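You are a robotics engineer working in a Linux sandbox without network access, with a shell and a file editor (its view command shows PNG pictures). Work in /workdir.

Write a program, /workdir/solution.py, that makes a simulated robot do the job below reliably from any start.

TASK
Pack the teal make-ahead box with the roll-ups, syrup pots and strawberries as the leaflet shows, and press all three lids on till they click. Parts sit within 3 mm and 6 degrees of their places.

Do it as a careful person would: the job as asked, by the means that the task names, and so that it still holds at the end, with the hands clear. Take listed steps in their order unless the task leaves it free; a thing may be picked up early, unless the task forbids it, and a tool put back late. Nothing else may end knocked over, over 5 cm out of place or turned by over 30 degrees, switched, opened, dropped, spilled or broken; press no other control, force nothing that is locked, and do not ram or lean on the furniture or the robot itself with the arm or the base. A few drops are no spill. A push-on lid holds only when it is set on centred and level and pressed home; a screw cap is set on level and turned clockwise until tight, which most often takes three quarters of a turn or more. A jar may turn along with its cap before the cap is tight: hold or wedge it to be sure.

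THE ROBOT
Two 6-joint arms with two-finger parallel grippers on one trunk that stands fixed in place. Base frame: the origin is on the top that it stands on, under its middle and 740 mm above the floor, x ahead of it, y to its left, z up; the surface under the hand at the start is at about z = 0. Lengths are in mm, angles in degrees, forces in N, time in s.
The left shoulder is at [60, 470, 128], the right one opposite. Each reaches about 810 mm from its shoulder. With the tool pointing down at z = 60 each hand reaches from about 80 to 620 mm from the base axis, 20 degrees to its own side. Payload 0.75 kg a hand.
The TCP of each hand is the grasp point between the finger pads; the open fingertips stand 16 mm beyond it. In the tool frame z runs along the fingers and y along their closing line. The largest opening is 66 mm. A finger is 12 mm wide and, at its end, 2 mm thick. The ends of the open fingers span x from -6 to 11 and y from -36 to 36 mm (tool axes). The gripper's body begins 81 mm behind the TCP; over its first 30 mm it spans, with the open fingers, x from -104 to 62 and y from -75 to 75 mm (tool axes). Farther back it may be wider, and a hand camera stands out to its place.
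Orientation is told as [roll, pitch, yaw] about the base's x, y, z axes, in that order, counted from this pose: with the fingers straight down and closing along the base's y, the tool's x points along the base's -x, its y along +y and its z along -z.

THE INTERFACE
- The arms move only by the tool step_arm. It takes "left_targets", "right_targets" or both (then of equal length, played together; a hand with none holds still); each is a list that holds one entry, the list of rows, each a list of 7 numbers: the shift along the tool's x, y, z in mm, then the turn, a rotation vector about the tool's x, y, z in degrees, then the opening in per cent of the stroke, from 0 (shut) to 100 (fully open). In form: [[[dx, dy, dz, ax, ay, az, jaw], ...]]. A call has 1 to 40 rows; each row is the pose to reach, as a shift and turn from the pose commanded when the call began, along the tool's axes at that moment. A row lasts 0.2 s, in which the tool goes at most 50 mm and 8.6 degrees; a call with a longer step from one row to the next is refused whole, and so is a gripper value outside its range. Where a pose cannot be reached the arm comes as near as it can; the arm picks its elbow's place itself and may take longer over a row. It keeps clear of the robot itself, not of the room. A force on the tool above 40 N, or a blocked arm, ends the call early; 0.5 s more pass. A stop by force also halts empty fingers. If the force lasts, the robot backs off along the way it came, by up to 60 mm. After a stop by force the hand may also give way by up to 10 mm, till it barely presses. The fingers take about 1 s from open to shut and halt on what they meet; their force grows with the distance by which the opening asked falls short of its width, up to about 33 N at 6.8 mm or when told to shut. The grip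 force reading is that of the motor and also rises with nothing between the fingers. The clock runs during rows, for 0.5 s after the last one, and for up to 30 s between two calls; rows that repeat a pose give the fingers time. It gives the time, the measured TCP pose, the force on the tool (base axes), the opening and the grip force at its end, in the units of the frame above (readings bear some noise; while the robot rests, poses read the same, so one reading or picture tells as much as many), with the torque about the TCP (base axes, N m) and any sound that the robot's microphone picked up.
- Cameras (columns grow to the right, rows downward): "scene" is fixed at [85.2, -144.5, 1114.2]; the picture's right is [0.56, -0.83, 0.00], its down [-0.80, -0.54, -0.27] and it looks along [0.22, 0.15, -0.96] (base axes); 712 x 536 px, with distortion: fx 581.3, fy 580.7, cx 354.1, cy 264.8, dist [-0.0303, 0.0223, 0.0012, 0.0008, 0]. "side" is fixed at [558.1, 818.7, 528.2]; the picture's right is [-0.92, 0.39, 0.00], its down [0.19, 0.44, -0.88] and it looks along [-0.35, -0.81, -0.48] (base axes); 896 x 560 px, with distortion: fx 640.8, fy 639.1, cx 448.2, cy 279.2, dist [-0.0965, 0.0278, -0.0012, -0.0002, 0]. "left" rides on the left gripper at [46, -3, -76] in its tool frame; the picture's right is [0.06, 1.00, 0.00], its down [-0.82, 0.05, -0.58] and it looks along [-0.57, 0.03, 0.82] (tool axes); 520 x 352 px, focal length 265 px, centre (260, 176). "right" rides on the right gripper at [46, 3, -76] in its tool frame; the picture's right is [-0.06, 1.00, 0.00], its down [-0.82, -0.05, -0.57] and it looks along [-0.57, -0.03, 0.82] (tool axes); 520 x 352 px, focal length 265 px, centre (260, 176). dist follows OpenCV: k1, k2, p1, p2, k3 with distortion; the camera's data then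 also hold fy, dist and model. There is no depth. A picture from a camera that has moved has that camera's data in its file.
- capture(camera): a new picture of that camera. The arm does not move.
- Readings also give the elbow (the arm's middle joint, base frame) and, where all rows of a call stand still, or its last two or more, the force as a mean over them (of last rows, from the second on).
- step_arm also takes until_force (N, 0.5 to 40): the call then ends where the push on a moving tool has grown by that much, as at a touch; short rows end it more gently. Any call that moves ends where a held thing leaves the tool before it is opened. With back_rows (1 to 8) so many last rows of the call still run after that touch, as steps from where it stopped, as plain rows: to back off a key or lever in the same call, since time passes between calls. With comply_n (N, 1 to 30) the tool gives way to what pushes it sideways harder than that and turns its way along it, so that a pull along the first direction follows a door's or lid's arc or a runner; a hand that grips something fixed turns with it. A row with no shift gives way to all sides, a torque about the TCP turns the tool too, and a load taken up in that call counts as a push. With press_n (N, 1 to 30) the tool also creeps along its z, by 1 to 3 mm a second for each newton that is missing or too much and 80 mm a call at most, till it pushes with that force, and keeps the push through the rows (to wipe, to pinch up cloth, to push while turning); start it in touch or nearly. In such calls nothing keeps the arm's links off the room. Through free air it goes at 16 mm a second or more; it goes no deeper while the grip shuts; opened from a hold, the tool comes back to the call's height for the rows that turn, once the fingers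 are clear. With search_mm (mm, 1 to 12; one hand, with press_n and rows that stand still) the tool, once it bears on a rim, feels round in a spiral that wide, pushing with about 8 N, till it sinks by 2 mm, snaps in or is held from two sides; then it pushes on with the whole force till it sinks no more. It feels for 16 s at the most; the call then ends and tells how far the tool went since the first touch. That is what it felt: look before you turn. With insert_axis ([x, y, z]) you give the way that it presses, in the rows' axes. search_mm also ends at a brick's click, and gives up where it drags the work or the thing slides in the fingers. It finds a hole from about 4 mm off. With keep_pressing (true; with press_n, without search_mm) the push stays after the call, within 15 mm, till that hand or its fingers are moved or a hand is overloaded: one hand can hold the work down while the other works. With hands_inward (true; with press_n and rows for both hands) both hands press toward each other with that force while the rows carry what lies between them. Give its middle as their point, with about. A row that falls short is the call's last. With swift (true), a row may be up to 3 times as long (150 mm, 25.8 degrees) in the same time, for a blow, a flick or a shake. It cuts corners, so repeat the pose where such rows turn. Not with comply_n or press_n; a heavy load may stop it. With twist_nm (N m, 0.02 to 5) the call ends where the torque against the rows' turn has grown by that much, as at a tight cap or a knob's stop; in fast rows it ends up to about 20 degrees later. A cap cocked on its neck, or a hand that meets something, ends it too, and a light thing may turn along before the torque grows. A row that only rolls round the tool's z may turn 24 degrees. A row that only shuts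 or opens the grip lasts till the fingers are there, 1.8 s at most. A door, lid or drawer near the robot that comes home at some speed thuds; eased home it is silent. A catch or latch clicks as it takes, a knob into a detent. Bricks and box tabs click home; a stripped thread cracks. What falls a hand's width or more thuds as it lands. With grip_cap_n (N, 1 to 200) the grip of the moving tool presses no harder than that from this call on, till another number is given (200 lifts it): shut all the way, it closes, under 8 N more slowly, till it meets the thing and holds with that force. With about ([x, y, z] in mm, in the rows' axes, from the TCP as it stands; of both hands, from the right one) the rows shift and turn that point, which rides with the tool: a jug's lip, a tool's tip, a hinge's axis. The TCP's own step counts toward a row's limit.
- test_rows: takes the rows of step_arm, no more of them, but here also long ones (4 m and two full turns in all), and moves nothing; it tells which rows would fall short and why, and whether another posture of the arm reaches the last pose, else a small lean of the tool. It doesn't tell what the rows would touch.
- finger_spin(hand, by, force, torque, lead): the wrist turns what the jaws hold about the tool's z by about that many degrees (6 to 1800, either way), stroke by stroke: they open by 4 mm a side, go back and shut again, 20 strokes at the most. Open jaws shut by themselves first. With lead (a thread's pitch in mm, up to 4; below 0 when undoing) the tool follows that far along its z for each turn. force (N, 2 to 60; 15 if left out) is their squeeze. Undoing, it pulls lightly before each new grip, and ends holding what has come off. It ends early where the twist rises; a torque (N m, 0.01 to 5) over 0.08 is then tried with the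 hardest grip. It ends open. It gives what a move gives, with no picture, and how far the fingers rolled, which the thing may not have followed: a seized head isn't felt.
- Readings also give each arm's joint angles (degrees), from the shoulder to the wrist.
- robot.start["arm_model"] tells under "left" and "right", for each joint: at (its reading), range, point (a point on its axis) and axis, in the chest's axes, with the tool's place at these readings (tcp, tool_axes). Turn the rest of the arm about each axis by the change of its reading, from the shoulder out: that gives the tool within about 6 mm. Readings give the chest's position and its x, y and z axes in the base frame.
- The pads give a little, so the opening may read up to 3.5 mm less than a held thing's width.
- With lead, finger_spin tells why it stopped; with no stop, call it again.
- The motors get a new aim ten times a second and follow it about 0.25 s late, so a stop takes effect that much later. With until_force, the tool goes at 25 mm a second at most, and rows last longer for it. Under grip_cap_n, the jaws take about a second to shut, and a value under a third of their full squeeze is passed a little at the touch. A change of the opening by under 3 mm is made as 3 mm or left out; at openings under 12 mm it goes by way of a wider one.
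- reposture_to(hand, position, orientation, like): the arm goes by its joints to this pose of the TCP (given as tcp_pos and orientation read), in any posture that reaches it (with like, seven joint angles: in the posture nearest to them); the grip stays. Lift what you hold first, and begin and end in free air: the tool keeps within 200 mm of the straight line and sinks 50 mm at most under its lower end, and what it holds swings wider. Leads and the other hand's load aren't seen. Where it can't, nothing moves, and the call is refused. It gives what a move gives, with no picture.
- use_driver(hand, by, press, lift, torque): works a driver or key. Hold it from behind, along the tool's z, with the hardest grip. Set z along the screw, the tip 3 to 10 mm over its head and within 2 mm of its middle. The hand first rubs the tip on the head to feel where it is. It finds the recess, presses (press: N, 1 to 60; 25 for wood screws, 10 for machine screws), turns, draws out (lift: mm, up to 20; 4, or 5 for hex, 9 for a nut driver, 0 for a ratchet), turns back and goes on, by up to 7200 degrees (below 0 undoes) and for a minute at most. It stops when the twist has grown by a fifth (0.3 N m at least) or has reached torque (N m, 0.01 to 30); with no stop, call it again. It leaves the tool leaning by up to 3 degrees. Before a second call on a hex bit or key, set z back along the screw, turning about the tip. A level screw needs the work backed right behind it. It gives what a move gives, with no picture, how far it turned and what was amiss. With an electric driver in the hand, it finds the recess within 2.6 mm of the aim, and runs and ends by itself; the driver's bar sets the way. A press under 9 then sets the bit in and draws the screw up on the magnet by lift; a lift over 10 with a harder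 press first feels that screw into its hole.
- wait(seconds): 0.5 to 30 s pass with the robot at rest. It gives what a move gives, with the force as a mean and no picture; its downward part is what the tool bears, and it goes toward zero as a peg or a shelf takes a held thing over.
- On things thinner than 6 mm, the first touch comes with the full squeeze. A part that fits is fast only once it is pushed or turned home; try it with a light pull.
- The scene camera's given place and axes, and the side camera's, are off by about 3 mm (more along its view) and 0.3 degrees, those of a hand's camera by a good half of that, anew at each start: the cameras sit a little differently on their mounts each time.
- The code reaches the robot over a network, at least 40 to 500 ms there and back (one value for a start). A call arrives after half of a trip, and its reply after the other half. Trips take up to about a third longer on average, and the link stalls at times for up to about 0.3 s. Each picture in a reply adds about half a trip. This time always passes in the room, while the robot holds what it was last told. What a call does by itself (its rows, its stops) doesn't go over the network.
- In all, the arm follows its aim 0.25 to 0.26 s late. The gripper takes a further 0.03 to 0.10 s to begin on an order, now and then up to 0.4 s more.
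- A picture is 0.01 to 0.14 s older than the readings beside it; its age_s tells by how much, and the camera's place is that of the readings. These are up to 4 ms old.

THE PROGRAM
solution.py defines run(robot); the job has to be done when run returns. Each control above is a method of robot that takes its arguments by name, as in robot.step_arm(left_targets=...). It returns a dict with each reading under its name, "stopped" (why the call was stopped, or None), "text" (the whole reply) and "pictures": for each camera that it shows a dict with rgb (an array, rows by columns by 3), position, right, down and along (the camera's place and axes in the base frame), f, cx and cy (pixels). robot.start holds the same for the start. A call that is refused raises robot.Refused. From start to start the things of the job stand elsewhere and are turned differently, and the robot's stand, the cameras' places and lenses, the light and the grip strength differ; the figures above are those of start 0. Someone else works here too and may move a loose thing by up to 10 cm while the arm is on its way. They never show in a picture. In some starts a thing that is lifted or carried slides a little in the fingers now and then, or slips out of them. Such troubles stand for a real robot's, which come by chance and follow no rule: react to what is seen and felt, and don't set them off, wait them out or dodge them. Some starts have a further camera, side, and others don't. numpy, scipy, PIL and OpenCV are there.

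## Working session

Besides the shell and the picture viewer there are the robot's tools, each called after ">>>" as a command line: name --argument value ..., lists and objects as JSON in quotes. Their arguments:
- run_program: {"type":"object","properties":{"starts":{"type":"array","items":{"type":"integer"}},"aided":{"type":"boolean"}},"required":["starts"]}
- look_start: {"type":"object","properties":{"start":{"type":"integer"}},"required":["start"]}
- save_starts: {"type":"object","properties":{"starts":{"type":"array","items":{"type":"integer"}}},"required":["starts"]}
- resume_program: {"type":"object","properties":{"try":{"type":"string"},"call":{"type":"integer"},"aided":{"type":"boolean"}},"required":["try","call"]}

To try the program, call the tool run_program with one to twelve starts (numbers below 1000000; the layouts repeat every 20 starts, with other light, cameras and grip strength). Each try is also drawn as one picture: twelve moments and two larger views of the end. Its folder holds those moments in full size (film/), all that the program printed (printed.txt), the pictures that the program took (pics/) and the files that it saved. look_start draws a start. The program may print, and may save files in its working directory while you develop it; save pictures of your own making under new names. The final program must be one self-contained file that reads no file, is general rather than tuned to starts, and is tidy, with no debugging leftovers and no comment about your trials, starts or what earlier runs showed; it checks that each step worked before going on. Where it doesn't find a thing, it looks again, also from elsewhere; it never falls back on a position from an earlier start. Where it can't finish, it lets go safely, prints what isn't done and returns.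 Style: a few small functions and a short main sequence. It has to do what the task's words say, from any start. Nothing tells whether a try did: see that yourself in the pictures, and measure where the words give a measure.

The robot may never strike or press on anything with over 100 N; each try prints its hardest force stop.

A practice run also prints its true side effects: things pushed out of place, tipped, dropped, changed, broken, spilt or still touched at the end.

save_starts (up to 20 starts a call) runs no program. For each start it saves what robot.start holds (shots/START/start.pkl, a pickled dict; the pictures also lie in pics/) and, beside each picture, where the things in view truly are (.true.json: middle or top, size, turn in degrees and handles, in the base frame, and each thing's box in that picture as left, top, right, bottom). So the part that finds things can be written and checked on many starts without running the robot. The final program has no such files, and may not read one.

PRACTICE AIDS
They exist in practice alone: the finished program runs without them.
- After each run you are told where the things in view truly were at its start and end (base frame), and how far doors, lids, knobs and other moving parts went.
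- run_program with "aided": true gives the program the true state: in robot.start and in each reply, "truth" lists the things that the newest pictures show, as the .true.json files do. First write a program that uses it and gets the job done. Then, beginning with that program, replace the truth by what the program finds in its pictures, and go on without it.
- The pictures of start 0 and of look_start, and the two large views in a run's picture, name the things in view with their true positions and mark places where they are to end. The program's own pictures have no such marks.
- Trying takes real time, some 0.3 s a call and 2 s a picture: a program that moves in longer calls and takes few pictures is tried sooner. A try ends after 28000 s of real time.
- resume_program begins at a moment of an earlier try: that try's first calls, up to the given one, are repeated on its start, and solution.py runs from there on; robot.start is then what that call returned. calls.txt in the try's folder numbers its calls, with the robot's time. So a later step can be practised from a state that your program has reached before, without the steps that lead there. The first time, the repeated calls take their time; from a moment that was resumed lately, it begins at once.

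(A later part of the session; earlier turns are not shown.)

```bash
cd /workdir; cat dev/src/g_job.py
```

```text
# ---------------------------------------------------------------- finding

STATIONS = [(x, y, 10) for x, n in ((120, 2), (260, 3), (400, 3)) for y in 150 * np.arange(-n, n + 1)]
VIEWS = [(40, 42, 290), (0, 55, 350), (-36, 55, 350), (-40, 42, 290)]     # swerve, slant and distance


def visit(room, arm, target, *view):
    """Points a hand's camera at a target as well as it can, the other hand being out of the way."""
    other, tool = room.other(arm), arm.overview(target, *view)
    if apart(other.pose, tool) < 280:
        other.park()
    arm.jaw = STROKE
    if arm.strain(tool) < 1.3:
        with suppress(Setback):
            arm.travel(tool)


def spot(room, thing, target, swerves=(0,)):
    """Looks for a thing round a point, with the free hand that gets there best and as much broadside on as it can."""
    arm = min(room.free_arms(), key=lambda arm: arm.strain(arm.overview(target)))
    slants = [abs(wrap(heading(arm.overview(target, swerve)) - heading(thing.place()), 180)) for swerve in swerves]
    visit(room, arm, target, swerves[np.argmax(slants)])
    return room.look(arm.side, thing)[thing]


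def whereabouts(room, thing):
    """Points at which to seek a lost thing: its last place, those that the scene camera hints at, the whole table."""
    last = (*thing.place()[:2, 3], 10)
    if thing.place()[2, 3] > -50:
        yield last
    for arm in room.arms.values():
        arm.park()
    hints = [sighting.place for sighting in room.sightings(room.capture("scene"), thing)[:3]]
    thing.hunches = thing.hunches[:1] + hints
    yield from (hint[:3, 3] for hint in hints)
    yield from sorted(STATIONS, key=lambda station: norm(np.subtract(station, last)))


def confirm(room, thing):
    """Seeks a thing that has just been sighted afresh from another side, till two looks agree or it is gone."""
    for swerves in ((40, -40), (15, -15), (40, -40)):
        first = thing.place()
        thing.hunches = [] if thing.perched else [first]
        thing.lose()
        if not spot(room, thing, first[:3, 3], swerves) or apart(first, thing.place()) < 40:
            return


def find(room, thing):
    """Seeks a thing if it is lost."""
    for arm in room.arms.values():
        load = room.load(arm)
        if load and not thing.known and not room.look(room.other(arm).side, thing)[thing] and load.kind is LID:
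            put_back(room, arm)
    targets = whereabouts(room, thing)
    while not thing.known:
        target = next(targets, None)
        if target is None:
            raise Stuck(f"the {thing.kind.name} is nowhere to be seen")
        if spot(room, thing, target):
            confirm(room, thing)


def calibrate(room, arm):
    """Looks at the box from several sides, till each of them agrees with the others."""
    agreed = 0
    for view in VIEWS * 3:
        find(room, room.box)
        visit(room, arm, carried(room.box.place(), (0, 0, 30)), *view)
        agreed = agreed + 1 if room.calibrate_arm(arm) else 1
        if agreed == len(VIEWS):
            return


def survey(room):
    """Finds the things from above, calibrates the arms, and has each find borne out from near by."""
    for arm in room.arms.values():
        arm.park()
        room.calibrate_mount(arm.side)
    room.look("scene", *room.things)
    for arm in room.arms.values():
        calibrate(room, arm)
        visit(room, arm, room.box.place()[:3, 3] + np.multiply(SHOULDERS[arm.side], (0, 0.65, 0)))
        room.look(arm.side)
        arm.park()
    for thing in room.things:
        if thing.kind is not TRAY:
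            if thing.rough and not spot(room, thing, thing.place()[:3, 3]):
                thing.lose()
            find(room, thing)


# ---------------------------------------------------------------- planning

CLEAR = 80                # at this height the fingertips pass over everything
CARRY = 100               # how high the underside of a carried thing is


@dataclass(eq=False)
class Seat:
    """Where a part belongs, on the part in the seat base or else on the table."""

    kind: Kind
    base: object
    pose: np.ndarray
    meet: float           # from this far above it, the part may touch something
    drop: float = -1      # this far above it, the part is let go
    shy: float = 0        # how much higher than elsewhere the fingers take it here
    hop: float = 2.5      # how far above it the part is let go after such a shift
    play: float = 3       # how far it may lie off sideways
    stress: tuple = (1, 1)  # how much a miss along x and along y counts
    snaps: bool = False
    thing: Thing = None
    lead: tuple = (0, 0)  # how far it is aimed off, against the misses so far
    tries: int = 0
    done: bool = False

    def leeway(self):
        """Half of the way from a loose base to its own place."""
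        loose = self.base and self.base.drop > 0
        return (self.base.place() - self.base.thing.place())[:2, 3] / 2 if loose else np.zeros(2)

    def place(self):
        """Its pose in the room; where its base lies off its own place, it meets that halfway."""
        if not self.base:
            return self.pose
        return level(*self.leeway()) @ upright(self.base.thing.place(), 0) @ self.pose

    def bases(self):
        return [*self.base.bases(), self.base.thing] if self.base else []

    def jostle(self):
        """Allows for what it stands on having been nudged."""
        for base in self.bases():
            base.loosen(base.kind.doubt(0.8, 0, 0))

    def tool(self, turn, height=0):
        """The pose of the tool that holds the part here."""
        return self.place() @ level(*self.lead, height, turn) @ inv(self.thing.pose)

    def offset(self):
        """How far the part is off: sideways, upward at its highest end, and in angle."""
        kind, T = self.kind, inv(self.place()) @ self.thing.place()
        cosine = max(min(level(yaw=turn)[:3, k] @ T[:3, k] for k in kind.axes) for turn in kind.turns)
        ends = kind.shape.bounds[-1, :2] * (1, 2 in kind.axes)
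        angle = np.degrees(np.arccos(min(cosine, 1)))
        aside = abs(T[:2, 3]) + abs(self.leeway() @ self.place()[:2, :2])
        return np.array([norm(aside * self.stress), T[2, 3] + abs(T[2, :2]) @ ends, angle])

    def aim_off(self):
        """Makes up for a small miss the next time."""
        miss = (inv(self.place()) @ self.thing.place())[:2, 3] * np.minimum(self.stress, 1) ** 2
        if norm(miss) < 4:
            self.lead = np.clip(self.lead - 0.6 * miss, -2, 2)

    def filled(self, margin=0):
        return (self.offset() < np.add((self.play, 3.5, 4.5), np.multiply((0.2, 0, 0.3), self.tries)) + margin).all()

    def nearly_filled(self):
        return self.drop > 0 and (self.offset() < (15, 4, 35)).all()

    def upset(self):
        """Whether the empty box has been moved well away, or a part is gone or, lying loose, has been nudged."""
        if not self.base:
            return self.done and not self.thing.bears() and not self.filled(15)
        return self.done and not (self.thing.known and (self.drop < 0 or self.filled(0.5)))


def free_spot(room):
    """The place for the box, clear of other things, where both hands reach it best."""
    slab = Shape([BOX.shape.bounds], 8)
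    spots = [level(x, y, 0, -90) for x, y in product(range(175, 330, 5), range(-65, 130, 5))]
    spots.sort(key=lambda spot: apart(spot, level(195, 5)))
    return next((spot for spot in spots if room.clearance(slab, spot, room.box) > 12), upright(room.box.place(), 0))


def elbow_room(room, thing, tool, jaw):
    """How near the hand comes to the neighbours of a thing."""
    return room.clearance(hand_shape(round(jaw)), tool, thing)


def jaw_for(room, thing, tool):
    """The widest opening round a thing that its neighbours allow."""
    jaws = np.minimum(thing.kind.girth(inv(thing.place()) @ tool) + np.array([16, 12, 9, 6, 4]), STROKE)
    gaps = np.array([elbow_room(room, thing, tool, jaw) for jaw in jaws])
    return jaws[np.argmax(gaps >= min(2, gaps.max() - 0.3))]


def awkwardness(room, arm, thing, tool, girth):
    strain = max(arm.strain(tool), arm.strain(raised(tool, CARRY)))
    if strain > 1.3:
        return 10 * strain
    gaps = np.array([elbow_room(room, thing, tool, girth + more) for more in (-2, 7)])
    return strain ** 4 + (np.maximum(5 - gaps, 0) ** 2).sum() / 60


def swerve_cost(arm, A, B):
    """A small cost for how far the wrist rolls between two tool poses."""
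    return abs(joint_angles(arm.side, A)[5] - joint_angles(arm.side, B)[5]) / 1500


def options(room, thing, goal, fishing):
    """The cost of each arm and grip for taking a part from where it is to a goal."""
    for arm, grip in product(room.free_arms(), thing.kind.grips(fishing)):
        grips, girth = [level(yaw=turn) @ grip for turn in thing.kind.turns], thing.kind.girth(grip)
        ends = [(awkwardness(room, arm, thing, goal @ grip, girth), goal @ grip) for grip in grips]
        ends = sorted(ends, key=lambda end: end[0])[:4]
        for grip in grips:
            tool = upright(thing.place()) @ grip
            cost = min(cost + swerve_cost(arm, tool, end) for cost, end in ends)
            cost += awkwardness(room, arm, thing, tool, girth)
            cost += apart(tool, arm.pose) / 2000 + swerve_cost(arm, arm.pose, tool) / 2
            cost += 0.3 * sum(norm(twist(inv(tool) @ failed) * (3, 3, 3, 1, 1, 1)) < 20 for failed in thing.tried)
            off_centre = thing.kind.soft and abs(carried(grip, PAD)[0]) > 5
            yield cost + 0.2 * norm(grip[:2, 2]) + 0.15 * off_centre, arm, grip


def plan(room, seat):
    """The best arm and grip, and whether they take the part to its seat or only out of a corner of the box."""
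    thing = seat.thing
    plans = [(*option, True) for option in options(room, thing, seat.place(), False)]
    if thing.parent and thing.origin is not None and seat.offset()[0] > 4:
        plans += [(cost + 2, *way, False) for cost, *way in options(room, thing, thing.origin, True)]
    return min(plans, key=lambda option: option[0])[1:]


# ---------------------------------------------------------------- handling

def backed(tool, height):
    """The tool drawn back along its axis till its tips are at least this high."""
    return tool @ pose((0, 0, max(0, height - carried(tool, PAD)[2]) / tool[2, 2]))


def above(thing, grip, height):
    """The pose of the open hand that looks at a thing on its way to a grip."""
    return backed(upright(thing.place()) @ grip, height) @ pose((thing.kind.peek, 0, 0))


def watch(room, arm, seat, busy=None):
    """Posts a hand where it sees a seat from the side; parks it if it holds something or would be in the way."""
    target, out = (*seat.place()[:2, 3], 50), np.sign(SHOULDERS[arm.side][1])
    post = min((arm.viewpoint(target, -yaw * out, 55, 350) for yaw in (110, 118, 126)),
               key=lambda tool: max(arm.strain(tool), 1.1))
    if room.load(arm) or arm.strain(post) > 1.3 or busy is not None and apart(post, busy) < 150:
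        arm.park()
    elif norm(arm.miss(post)) > 25:
        arm.jaw = STROKE
        arm.travel(post)


def inspect(room, arm, seat, verdict=None):
    """Measures a part at its seat with the hand over it and with the other one.

    Tells whether the part is seen, plainly missing (False) or neither, counting in an earlier verdict.
    """
    part, bases = seat.thing, seat.bases()
    near = room.look(arm.side, *bases, part)
    far = room.look(room.other(arm).side, *bases, *[part] * (part.held() or not near.get(part)))
    verdict = either(verdict, near.get(part), far.get(part))
    if part.held():
        feel(arm, part)
        verdict = either(verdict, room.measure(room.shots[arm.side], part))
        if verdict is False or part.pose[2, 2] > -0.82:
            give_up_hold(room, arm)
    hidden = part.kind is LID and room.box.covers(part.place())
    insist(room.box, hidden or either(near.get(room.box), far.get(room.box)) is not False)
    return verdict


def either(*verdicts):
    return max((verdict for verdict in verdicts if verdict is not None), default=None)


def insist(thing, there):
    if not there:
        thing.lose()
        raise Setback(f"the {thing.kind.name} is not where it was")


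def feel(arm, thing):
    if not thing.kind.fills(arm.opening):
        raise Setback(f"the {thing.kind.name} is not between the fingers")


def approach(room, arm, seat, grip):
    """Brings the open hand over a part and measures it, from high and from low."""
    thing = seat.thing
    thing.tried.append(upright(thing.place()) @ grip)
    hover = backed(thing.tried[-1], thing.span_z()[1] + 85)
    watch(room, room.other(arm), seat, hover)
    arm.jaw = STROKE
    arm.travel(min(hover @ pose((35, 0, 0)), hover, key=lambda tool: max(arm.strain(tool), 0.9)))
    verdict = room.look(arm.side, *thing.ancestors(), thing)[thing]
    insist(thing, verdict or thing.parent)
    arm.move(above(thing, grip, max(CLEAR, thing.span_z()[1] + 18)))
    if thing.parent:
        insist(thing, inspect(room, arm, seat, verdict) is not False)
    else:
        insist(thing, room.look(arm.side, thing)[thing])


def grasp(room, arm, thing, grip):
    """Closes the hand on the thing below it."""
    kind, tool = thing.kind, upright(thing.place()) @ grip
    arm.set_jaw(jaw_for(room, thing, tool))
    arm.move(above(thing, grip, thing.span_z()[1] + 5), pace=8, until_force=15)
    insist(thing, room.look(arm.side, thing)[thing] is not False)
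    tool = upright(thing.place()) @ grip
    arm.move(tool, pace=5, touch=True, until_force=15)
    if norm(arm.miss(tool)) > 4.5:
        raise Setback(f"the fingers do not get round the {kind.name}")
    arm.set_jaw(0, grip_cap_n=kind.squeeze)
    feel(arm, thing)
    if thing.origin is None or not thing.parent:
        thing.origin = upright(thing.place())
    thing.hold(arm, grip)


def pick_up(room, arm, thing, grip):
    grasp(room, arm, thing, grip)
    arm.move(raised(arm.pose, 25), pace=6, touch=True)
    feel(arm, thing)
    room.look(arm.side, thing)


def wiggle(arm, goal, radius):
    """Circles the tips round a goal, by the wrist alone."""
    angles = np.arange(1, 13) * np.pi / 5
    sizes = np.degrees(radius / 240) * np.r_[0.5, np.ones(9), 0.5, 0]
    turns = sizes[:, None] * np.c_[np.sin(angles), np.cos(angles), 2 * np.sin(1.5 * angles)]
    arm.move(*[goal @ pose((0, 0, -WRIST)) @ pose(turn=turn) @ pose((0, 0, WRIST)) for turn in turns], touch=True)


def carry(room, arm, seat):
    """Brings the part in a hand just over its seat; gives the turn in which it will go in."""
    thing = seat.thing
    turn = min(seat.kind.turns, key=lambda turn: awkwardness(room, arm, thing, seat.tool(turn), seat.kind.width)
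               + swerve_cost(arm, arm.pose, seat.tool(turn)))
    top = CARRY - seat.pose[2, 3] - seat.kind.bottom
    arm.move(raised(arm.pose, max(0, CARRY - thing.span_z()[0])), pace=10, touch=True)
    aside = [220 * np.sign(SHOULDERS[arm.side][1])] * (seat.kind is LID)    # the lid will hide the box
    for y in [*aside, 0]:
        arm.move(level(y=y) @ seat.tool(turn, top), pace=15)
        watch(room, room.other(arm), seat)
        inspect(room, arm, seat)
    thing.hunches = [seat.place() @ level(yaw=turn)]
    for height in (seat.meet + 14, seat.meet + 4):
        arm.move(seat.tool(turn, min(height, top)), pace=6)
    inspect(room, arm, seat)
    return turn


def lower(room, arm, seat, turn, height):
    """Takes the part in a hand down to a height over its seat, wiggling it if it catches."""
    for radius in (0, 1, 1.8, 2.6, 3.4):
        goal = seat.tool(turn, height)
        if apart(goal, arm.within_reach(goal)) > 5:
            give_up_hold(room, arm)
        if radius:
            wiggle(arm, goal, radius)
        else:
            arm.move(goal, pace=3, touch=True)
        arm.steer(goal)
        if height > seat.meet:
            return
        if radius or height > seat.meet - 6.5 or height == seat.drop > 0:
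            seat.jostle()
            inspect(room, arm, seat)
        if not seat.base or seat.offset()[1] < max(height, 1.5) + 1.5 + 1.5 * seat.tries:
            return
    raise Setback(f"the {seat.kind.name} does not go in")


def insert(room, arm, seat):
    """Takes the part in a hand to its seat and lowers it in, in steps too short to push hard."""
    seat.tries = min(seat.tries + 1, 4)
    turn = carry(room, arm, seat)
    for height in [seat.meet + 2, *np.arange(seat.meet - 5.5, seat.drop + 1, -7), seat.drop]:
        lower(room, arm, seat, turn, height)
        if seat.drop < 0 and height < seat.meet and seat.offset()[0] > seat.play + 0.5 + 0.5 * seat.tries:
            raise Setback(f"the {seat.kind.name} goes in beside its slot")
    if seat.drop > 0:
        arm.settle(seat.tool(turn, seat.drop))
    leave(room, arm, seat)


def let_go(room, arm, thing, z, base=None):
    """Opens the fingers round a thing, which settles at about the height z, and draws them back."""
    arm.set_jaw(jaw_for(room, thing, arm.pose))
    doubt = BOX.doubt(3, 0.3, 0.15) if thing is room.box else thing.kind.doubt(1.2, 0.8, 0.8)
    thing.rest(upright(thing.place(), z), doubt, base)
    arm.move(backed(arm.pose, max(CLEAR, thing.span_z()[1] + 18)), pace=8, touch=True)


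def leave(room, arm, seat):
    let_go(room, arm, seat.thing, seat.pose[2, 3], seat.base and seat.base.thing)
    seat.jostle()


def shift(room, arm, seat, grip):
    """Moves a part that lies loose in its seat to its place."""
    if seat.tries > 1:
        seat.aim_off()
    seat.tries = min(seat.tries + 1, 4)
    grasp(room, arm, seat.thing, raised(grip, seat.shy))
    turn = min(seat.kind.turns, key=lambda turn: abs(wrap(heading(seat.tool(turn)) - heading(arm.pose))))
    arm.move(raised(arm.pose, 3.5), seat.tool(turn, 3.5), pace=2, touch=True)
    seat.jostle()
    inspect(room, arm, seat)
    arm.settle(seat.tool(turn, seat.hop))
    leave(room, arm, seat)


def put_back(room, arm):
    """Sets what a hand holds down where it lay outside the box."""
    thing = room.load(arm)
    height = arm.pose[2, 3] + CARRY - thing.span_z()[0]
    arm.travel(thing.origin @ inv(thing.pose), height, pace=10, touch=True)
    let_go(room, arm, thing, thing.origin[2, 3])


def give_up_hold(room, arm):
    """Puts back a part that has tipped in the fingers, so that it can be taken afresh."""
    name = room.load(arm).kind.name
    put_back(room, arm)
    raise Setback(f"the {name} has tipped in the fingers")


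def press(room, arm, seat):
    """Presses on the middle of a lid with the shut fingers, harder and harder till it clicks."""
    lid = seat.thing
    tools = [level(*carried(lid.place(), (0, 0, lid.kind.top)), yaw) @ DOWN @ pose(-np.array(PAD)) for yaw in ROUND]
    tool = min(tools, key=lambda tool: max(arm.strain(tool), 0.7) + swerve_cost(arm, arm.pose, tool)
               - elbow_room(room, lid, tool, 8) / 50)
    arm.jaw = 8
    arm.move(backed(tool, lid.span_z()[1] + 40))
    arm.move(raised(tool, 4), pace=6)
    arm.move(raised(tool, -3), pace=3, touch=True)
    for force in (20, 26, 30):
        if not arm.clicked:
            arm.send([arm.aim] * 25, press_n=force)
    arm.draw_back(80)
    seat.jostle()
    return arm.clicked


def recover(room):
    """After a setback: notes what has left the fingers, and draws low hands back."""
    for arm in [*room.arms.values()] * 2:
        thing = room.load(arm)
        with suppress(Setback):
            if thing and thing.kind.fills(arm.opening):
                arm.set_jaw(0)
            if thing and not thing.kind.fills(arm.opening):
                thing.lose()
            if carried(arm.pose, PAD)[2] < CLEAR + 15:
                if arm.jaw == 0 and not room.load(arm):
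                    arm.set_jaw(arm.opening + 9)
                arm.draw_back(70)


def attempt(room, seat):
    """Takes the next step toward filling a seat."""
    thing = seat.thing
    find(room, thing)
    if thing.held():
        return insert(room, thing.parent, seat)
    arm, grip, direct = plan(room, seat)
    approach(room, arm, seat, grip)
    if seat.filled():
        seat.done = not seat.snaps or room.clicked() or press(room, arm, seat)
        if seat.done:
            return
        arm, grip, direct = plan(room, seat)
        approach(room, arm, seat, grip)
    if direct and seat.nearly_filled():
        return shift(room, arm, seat, grip)
    pick_up(room, arm, thing, grip)
    return insert(room, arm, seat) if direct else put_back(room, arm)


def fill(room, seat, taken):
    """Gets a part that isn't taken into a seat, trying again after setbacks."""
    spare = [thing for thing in room.things if thing.kind is seat.kind and thing not in taken]
    seat.thing = seat.thing or min(spare, key=lambda thing: (not thing.known, apart(thing.place(), seat.place())))
    seat.done = False
    for arm in room.arms.values():
        arm.clicked = False
    for _ in range(14):
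        try:
            find(room, room.box)
            if seat.base and seat.base.upset():
                fill(room, seat.base, taken)
            attempt(room, seat)
        except Setback as trouble:
            print("Setback:", trouble)
            recover(room)
        if seat.done:
            seat.thing.tried, seat.lead = [], (0, 0)
            return
    raise Stuck(f"the {seat.kind.name} could not be put in place")


# ---------------------------------------------------------------- the job

def leaflet():
    """The seats in the leaflet's order."""
    box = Seat(BOX, None, level(), 10, play=15)
    rack = Seat(RACK, box, level(-54.4, 0.3, 4.3), 51.7, drop=2.5, shy=2.5, play=1, stress=(0.7, 1.1))
    firm_side = pose(turn=(-4, 0, 0))    # set down leaning this way, a strawberry does not roll over
    pots = [Seat(POT, box, level(83, y, 4.4), 6.6) for y in (47, -47)]
    return [box, Seat(LONG, box, level(8, 0, 4, 90), 38.5, play=2),
            Seat(SHORT, box, level(61.1, 0, 4), 38.5, play=2), rack,
            *[Seat(ROLL, rack, level(0, y, 20.5), 9, drop=3, shy=3, play=2, stress=(1, 0.5)) for y in CRADLES],
            *pots, *[Seat(CAP, pot, level(z=30.8), 6.2, snaps=True) for pot in pots],
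            *[Seat(BERRY, box, level(36.1, y, 4, 90) @ firm_side, 9, drop=3.6, shy=6, hop=1.5, play=2)
              for y in (47, -47)],
            Seat(LID, box, level(z=49), 7, play=6, snaps=True)]


def review(room, seats):
    """Measures what lies in the box once more, with each hand from above."""
    parts, verdicts = [seat for seat in seats if seat.base and seat.done], []
    for arm in room.arms.values():
        visit(room, arm, carried(room.box.place(), (0, 0, 30)), 0, 20, 240)
        verdicts.append(room.look(arm.side, room.box, *[seat.thing for seat in parts if seat.drop > 0]))
    for seat in parts:
        if seat.kind is not POT and either(*[seen.get(seat.thing) for seen in verdicts]) is False:
            seat.thing.lose()


def finish(room):
    """Sets down whatever is still held, and parks the hands."""
    for arm in room.arms.values():
        try:
            if room.load(arm):
                put_back(room, arm)
            arm.park()
        except Setback as trouble:
            print("Setback:", trouble)


def run(robot):
    room, seats = Room(robot), leaflet()
    try:
        survey(room)
        seats[0].pose = free_spot(room)
        for seat in seats:
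            if seat.kind is LID:
                review(room, seats)
            for due in [*filter(Seat.upset, seats), seat]:
                fill(room, due, [other.thing for other in seats])
    except (Setback, Stuck) as trouble:
        print("Stopped:", trouble)
    finish(room)
    undone = [seat.kind.name for seat in seats if not seat.done]
    print("Not done: " + ", ".join(undone) if undone else "The box is packed and its three lids have clicked.")
```

```bash
cd /workdir; cat dev/src/e_arm.py dev/src/d_belief.py
```

```text
# ---------------------------------------------------------------- the arms

SHOULDERS = {"left": (60, 470, 128), "right": (60, -470, 128)}
JOINTS = [((0, 0, 0), 2), ((0, 0, 0), 1), ((59.55, 0, 300), 1),
          ((0, 0, 200), 2), ((0, 0, 100), 1), ((0, 0, 104.8), 2)]
MASSES = [(0.8, (0, 0, 0)), (0.8, (20, 0, 210)), (0.32, (0, 0, 105)),
          (0.41, (0, 0, 50)), (0.12, (0, 0, 45)), (0.8, (10, 0, 0))]
SAG = np.array([0, 0.14, 0.13, 0.4, 0.4, 0])    # degrees for each N m
WRIST = 199.8             # from the wrist's middle to the TCP
REACH = 604               # from the shoulder to the wrist's middle
ELBOW = 33                # how far the elbow may swing out beyond the shoulder, where a wall may stand
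STROKE = 66
ARM_DOUBT = variances(1.5, 1.5, 1.5, 3, 2, 2.5, 0.05, 0.08, 0.2, 2, 1.5, 1.8)


class Setback(Exception):
    """A step went wrong and may be tried again."""


class Stuck(Exception):
    """The job cannot go on."""


def joint_frames(side, angles):
    """The frames of the six joints, and last that of the tool."""
    frames = [pose(SHOULDERS[side])]
    for angle, (offset, axis) in zip(angles, JOINTS):
        frames.append(frames[-1] @ pose(offset, np.eye(3)[axis] * angle))
    return frames[1:] + [frames[-1] @ pose((0, 0, 95))]


def wrist_of(side, tool):
    return tool[:3, 3] - WRIST * tool[:3, 2] - SHOULDERS[side]


def elbow_swing(wrist):
    """About how far the elbow swings outward when the wrist is at x + iy from the shoulder."""
    return (300 - abs(wrist)) * abs(wrist.imag) / abs(wrist)


def joint_angles(side, tool):
    wrist = wrist_of(side, tool)
    upper, fore, crank = np.hypot(59.55, 300), 300, np.arctan2(59.55, 300)
    bend = np.arccos(np.clip((wrist @ wrist - upper ** 2 - fore ** 2) / (2 * upper * fore), -1, 1))
    waist = np.arctan2(wrist[1], wrist[0])
    shoulder = (np.arctan2(norm(wrist[:2]), wrist[2]) - crank
                - np.arctan2(fore * np.sin(bend), upper + fore * np.cos(bend)))
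    forearm = Rotation.from_euler("ZY", [waist, shoulder + bend + crank]).as_matrix()
    hand = Rotation.from_matrix(forearm.T @ tool[:3, :3]).as_euler("ZYZ")
    return np.degrees([waist, shoulder, bend + crank, *hand])


def gravity_torques(frames):
    centres = np.array([carried(frame, centre) for frame, (_, centre) in zip(frames, MASSES)])
    weights = np.outer([mass for mass, _ in MASSES], (0, 0, -9.81e-3))
    return np.array([frames[j][:3, axis] @ np.cross(centres[j:] - frames[j][:3, 3], weights[j:]).sum(0)
                     for j, (_, axis) in enumerate(JOINTS)])


class Arm(Link):
    """An arm whose link is its tool's true pose.

    Its errors are six joint offsets, three joints' sag under gravity and its base's shift.
    It commands each joint ahead of its goal by what friction will hold back.
    """

    def __init__(self, robot, side, belief):
        self.robot, self.side = robot, side
        self.errors = np.r_[np.zeros(6), -0.06, -0.08, -0.2, np.zeros(3)]
        super().__init__(belief, None, ARM_DOUBT)
        self.read(robot.start)
        self.mount = inv(self.read_pose) @ View(robot.start["pictures"][side]).told_pose
        self.aim, self.jaw, self.clicked = self.read_pose, STROKE, False
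        self.way = np.zeros(6)                      # how each joint turned last, from -1 to 1
        self.friction = np.array([0.1, 0.25, 0.42, 0.16, 0.22, 0.18])
        self.lag_doubt = np.array([variances(1, s) for s in (0.04, 0.25, 0.15, 0.05, 0.06, 0.05)])

    def read(self, reply):
        turn = Rotation.from_euler("xyz", reply[self.side + "_orientation"], degrees=True)
        self.opening = reply[self.side + "_opening"]
        self.take_reading(pose(reply[self.side + "_tcp_pos"], turn.as_rotvec(degrees=True)) @ DOWN)

    def take_reading(self, tool):
        self.read_pose, self.angles = tool, joint_angles(self.side, tool)
        self.torques = gravity_torques(joint_frames(self.side, self.angles))
        self.correct(0)

    def bias(self, torques):
        return self.errors[:6] + np.r_[0, self.errors[6:9], 0, 0] * torques

    def correct(self, step):
        self.errors = self.errors + step
        self.frames = joint_frames(self.side, self.angles + self.bias(self.torques))
        self.pose = pose(self.errors[9:]) @ self.frames[-1]

    def own_slopes(self):
        back = inv(self.frames[-1])
        turns = np.array([adjoint(back @ frame)[:, 3 + axis]
                          for frame, (_, axis) in zip(self.frames, JOINTS)]).T
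        return np.c_[turns, (turns * self.torques)[:, 1:4], adjoint(back)[:, :3]]

    def readings_for(self, tool):
        """The joint readings at which the tool truly has this pose, and the torques there."""
        angles = joint_angles(self.side, pose(-self.errors[9:]) @ tool)
        torques = gravity_torques(joint_frames(self.side, angles))
        return angles - self.bias(torques), torques

    def strain(self, tool):
        """Grows as a pose comes nearer to the arm's limits, the trunk or a side wall; 1 is too near."""
        angles = self.readings_for(tool)[0]
        frames, shoulder = joint_frames(self.side, angles), SHOULDERS[self.side]
        knuckles = carried(frames[-1], block((-28, 28), (-58, 58), [-50]))
        limits = [(norm(wrist_of(self.side, tool)) - 400) / 200,
                  (170 - norm((knuckles - shoulder)[:, :2], axis=1).min()) / 66,
                  (105 - norm(carried(tool, HAND_SKIN)[:, :2], axis=1).min()) / 50,
                  (abs(frames[2][1, 3]) - abs(shoulder[1])) / ELBOW,
                  (abs(angles[0]) - 60) / 60, (angles[4] - 60) / 62, abs(angles[3]) / 150, abs(angles[5]) / 168]
        return norm(np.maximum(limits, 0), 12)

    def within_reach(self, tool):
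        wrist = wrist_of(self.side, tool)
        return pose(wrist * min(0, REACH / norm(wrist) - 1)) @ tool

    def lead(self, torques):
        return self.way * (self.friction + [0, 0.07 * abs(torques[1]), 0, 0, 0, 0]) - SAG * torques

    def learn_lag(self, travel):
        """After a free move: corrects the friction and what the robot is taken to aim at."""
        aimed = joint_angles(self.side, self.aim)
        for j, miss in enumerate(aimed - self.angles - self.lead(self.torques)):
            doubt, slopes = self.lag_doubt[j], np.array([1, self.way[j]])
            doubt[0, 0] += 0.12 ** 2 + (0.12 * min(travel / 200, 1)) ** 2 + 25 * (abs(miss) > 1.2)
            gain = doubt @ slopes / (slopes @ doubt @ slopes + 0.2 ** 2)
            doubt -= np.outer(gain, slopes @ doubt)
            aimed[j] -= gain[0] * miss
            self.friction[j] += gain[1] * miss
        self.aim = joint_frames(self.side, aimed)[-1]

    def route(self, goals, pace):
        """Tool poses through the goals, with the wrist swinging round the shoulder and rolling the way it can."""
        here, poses = self.pose, []
        for goal in goals:
            spin = wrap(heading(goal) - heading(here))
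            a, b = joint_angles(self.side, here), joint_angles(self.side, goal)
            spin += 360 * np.round(((b[0] - b[5]) - (a[0] - a[5]) - spin) / 360)
            lean = twist(inv(level(yaw=spin) @ here) @ goal)[3:]
            shift = goal[:3, 3] - here[:3, 3]
            first, last = (complex(*wrist_of(self.side, T)[:2]) for T in (here, goal))
            n = int(max(norm(shift) / pace, (abs(spin) + norm(lean)) / 6)) + 1
            for part in np.arange(1, n + 1) / n:
                between = level(yaw=spin * part) @ here @ pose(turn=lean * part)
                between[2, 3] = here[2, 3] + shift[2] * part
                wrist = first ** (1 - part) * last ** part
                while elbow_swing(wrist) > max(ELBOW, elbow_swing(first), elbow_swing(last)) + 1:
                    wrist *= 1.01
                between[:2, 3] += (wrist.real, wrist.imag) - wrist_of(self.side, between)[:2]
                poses.append(between)
            here = goal
        return poses

    def send(self, aims, **options):
        """Commands these poses one after the other, in as many calls as it takes."""
        steps, aims = [], [self.within_reach(aim) for aim in aims]
        for last, aim in zip([self.aim] + aims, aims):
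            step = twist(inv(last) @ aim)
            n = int(max(norm(step[:3]) / 48, norm(step[3:]) / 8.3)) + 1
            steps += [nudged(last, step * k / n) for k in range(1, n + 1)]
        for k in range(0, len(steps), 40):
            rows = [[*twist(inv(self.aim) @ aim).tolist(), 100 * self.jaw / STROKE] for aim in steps[k:k + 40]]
            try:
                reply = self.robot.step_arm(**{self.side + "_targets": [rows]}, **options)
            except self.robot.Refused as reason:
                raise Setback(reason) from reason
            self.read(reply)
            self.clicked |= any(word in str(reply.get("heard")) for word in ("snap", "click"))
            self.aim = self.read_pose if reply["stopped"] else steps[k:k + 40][-1]
            if reply["stopped"]:
                self.lag_doubt[:, 0, 0] += 1
                raise Setback(reply["stopped"])

    def move(self, *goals, pace=30, touch=False, **options):
        """Takes the tool through these true poses; with touch, it may be held up on the way."""
        start, last, aims = self.pose, self.angles, []
        for tool in self.route(goals, pace):
            angles, torques = self.readings_for(tool)
            self.way, last = np.clip(self.way + (angles - last) / 0.1, -1, 1), angles
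            aims.append(joint_frames(self.side, angles + self.lead(torques))[-1])
        self.send(aims + aims[-1:], **options)
        travel = norm(twist(inv(start) @ self.pose) * (1, 1, 1, 2, 2, 2))
        self.loosen(variances(*[0.02] * 6, 0, 0, 0, 0.1, 0.1, 0.1) * travel / 100)
        if not touch:
            self.learn_lag(travel)

    def miss(self, goal):
        return self.pose[:3, 3] - goal[:3, 3]

    def steer(self, goal):
        """After a move in touch: makes up for a sideways miss in the moves to come."""
        self.aim = pose(0.7 * np.clip(self.miss(goal), -4, 4) * (1, 1, 0)) @ self.aim

    def settle(self, goal):
        """Creeps through free air to within a millimetre of a pose."""
        for _ in range(3):
            if norm(self.miss(goal) * (1, 1, 0.5)) > 1:
                self.move(goal, pace=3)

    def travel(self, goal, height=100, **options):
        """Goes to a pose, crossing the table no lower than this height."""
        z = max(height, min(self.pose[2, 3], goal[2, 3]))
        self.move(*[raised(T, z - T[2, 3]) for T in (self.pose, goal) if T[2, 3] < z - 3], goal, **options)
        if norm(self.miss(goal)) > 6:
            self.move(goal, **options)
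        if norm(self.miss(goal)) > 10:
            raise Setback(f"the {self.side} hand falls short")

    def draw_back(self, distance):
        """Backs out of a contact along the tool's axis, and finds out what the robot then aims at."""
        self.send([self.aim @ pose((0, 0, -distance * part / 6)) for part in (1, 2, 3, 4, 5, 6, 6)])
        self.way[1:3] = -1
        self.learn_lag(300)

    def set_jaw(self, jaw, **options):
        self.jaw = float(np.clip(jaw, 0, STROKE))
        self.send([self.aim] * 2, **options)

    def viewpoint(self, target, yaw, slant, distance):
        """The tool pose whose camera looks at a point along the heading yaw, slant off the plumb line."""
        camera = level(*target, yaw) @ pose(turn=(0, -slant, 0)) @ pose((0, 0, distance))
        return camera @ pose(turn=(0, 23, 0)) @ DOWN @ pose(-self.mount[:3, 3])

    def overview(self, target, swerve=0, slant=30, distance=320):
        """An easy viewpoint on a point, about this far round from the line from the shoulder, and off side walls."""
        x, y, _ = np.subtract(target, SHOULDERS[self.side])
        yaws = np.degrees(np.arctan2(y, x)) + swerve + np.array([0, -30, 30, -70, 70, -110, 110, -145, 145])
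        tools = [self.viewpoint(target, yaw, tilt, distance) for tilt in (slant, max(slant, 50)) for yaw in yaws]
        costs = [max(self.strain(tool), 0.8) + (abs(carried(tool, HAND_SKIN)[:, 1]).max() > 575) for tool in tools]
        return tools[np.argmin(costs + np.repeat((0, 0.25), len(yaws)))]

    def park(self):
        out = np.sign(SHOULDERS[self.side][1])
        self.travel(level(250, 490 * out, 250, -50 * out) @ DOWN)


# ---------------------------------------------------------------- what is where

class Belief:
    """A Kalman filter over the poses of cameras and things and the errors of the arms."""

    def __init__(self):
        self.links, self.doubt = [], np.zeros((0, 0))

    def add(self, link, doubt):
        self.links.append(link)
        self.doubt = block_diag(self.doubt, doubt)
        return slice(len(self.doubt) - len(doubt), len(self.doubt))

    def between(self, camera, thing):
        """The thing's pose in the camera, its slopes in the filter's state, and its covariance."""
        place = thing.place()
        J = thing.slopes(place) - camera.slopes(place)
        T = inv(camera.place()) @ place
        shake = adjoint(inv(T)) @ variances(0.2, 0.2, 0.3, 0.05, 0.05, 0.05) @ adjoint(inv(T)).T
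        misfit = variances(*[norm(T[:3, 3]) / 1200] * 3, 0.1, 0.1, 0.1)
        misfit[:3, :3] += np.outer(inv(T)[:3, 3], inv(T)[:3, 3]) * thing.vague ** 2
        return T, J, J @ self.doubt @ J.T + shake + misfit

    def update(self, camera, thing, fit):
        so_far = np.zeros(len(self.doubt))
        for _ in range(3):
            T, J, spread = self.between(camera, thing)
            gain = self.doubt @ J.T @ inv(np.eye(6) + fit.information @ spread)
            total = gain @ (fit.information @ (twist(inv(T) @ fit.pose) + J @ so_far) + fit.pull)
            for link in self.links:
                link.correct((total - so_far)[link.span])
            so_far = total
        self.doubt -= gain @ fit.information @ J @ self.doubt
        self.doubt = (self.doubt + self.doubt.T) / 2


class Link:
    """A frame with an uncertain pose, fixed in the room or riding on a parent link."""

    def __init__(self, belief, T, doubt, parent=None, vague=0):
        self.belief, self.pose, self.parent, self.vague = belief, T, parent, vague
        self.span = belief.add(self, doubt)

    def place(self):
        return self.parent.place() @ self.pose if self.parent else self.pose

    def ancestors(self):
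        return [self.parent, *self.parent.ancestors()] if self.parent else []

    def own_slopes(self):
        return np.eye(6)

    def slopes(self, frame):
        """How a frame that rides on this link moves with the filter's state."""
        J = self.parent.slopes(frame) if self.parent else np.zeros((6, len(self.belief.doubt)))
        J[:, self.span] = adjoint(inv(frame) @ self.place()) @ self.own_slopes()
        return J

    def correct(self, step):
        self.pose = nudged(self.pose, step)

    def loosen(self, doubt):
        self.belief.doubt[self.span, self.span] += doubt

    def restart(self, T, doubt, parent=None):
        self.pose, self.parent = T, parent
        self.belief.doubt[self.span] = self.belief.doubt[:, self.span] = 0
        self.loosen(doubt)
```

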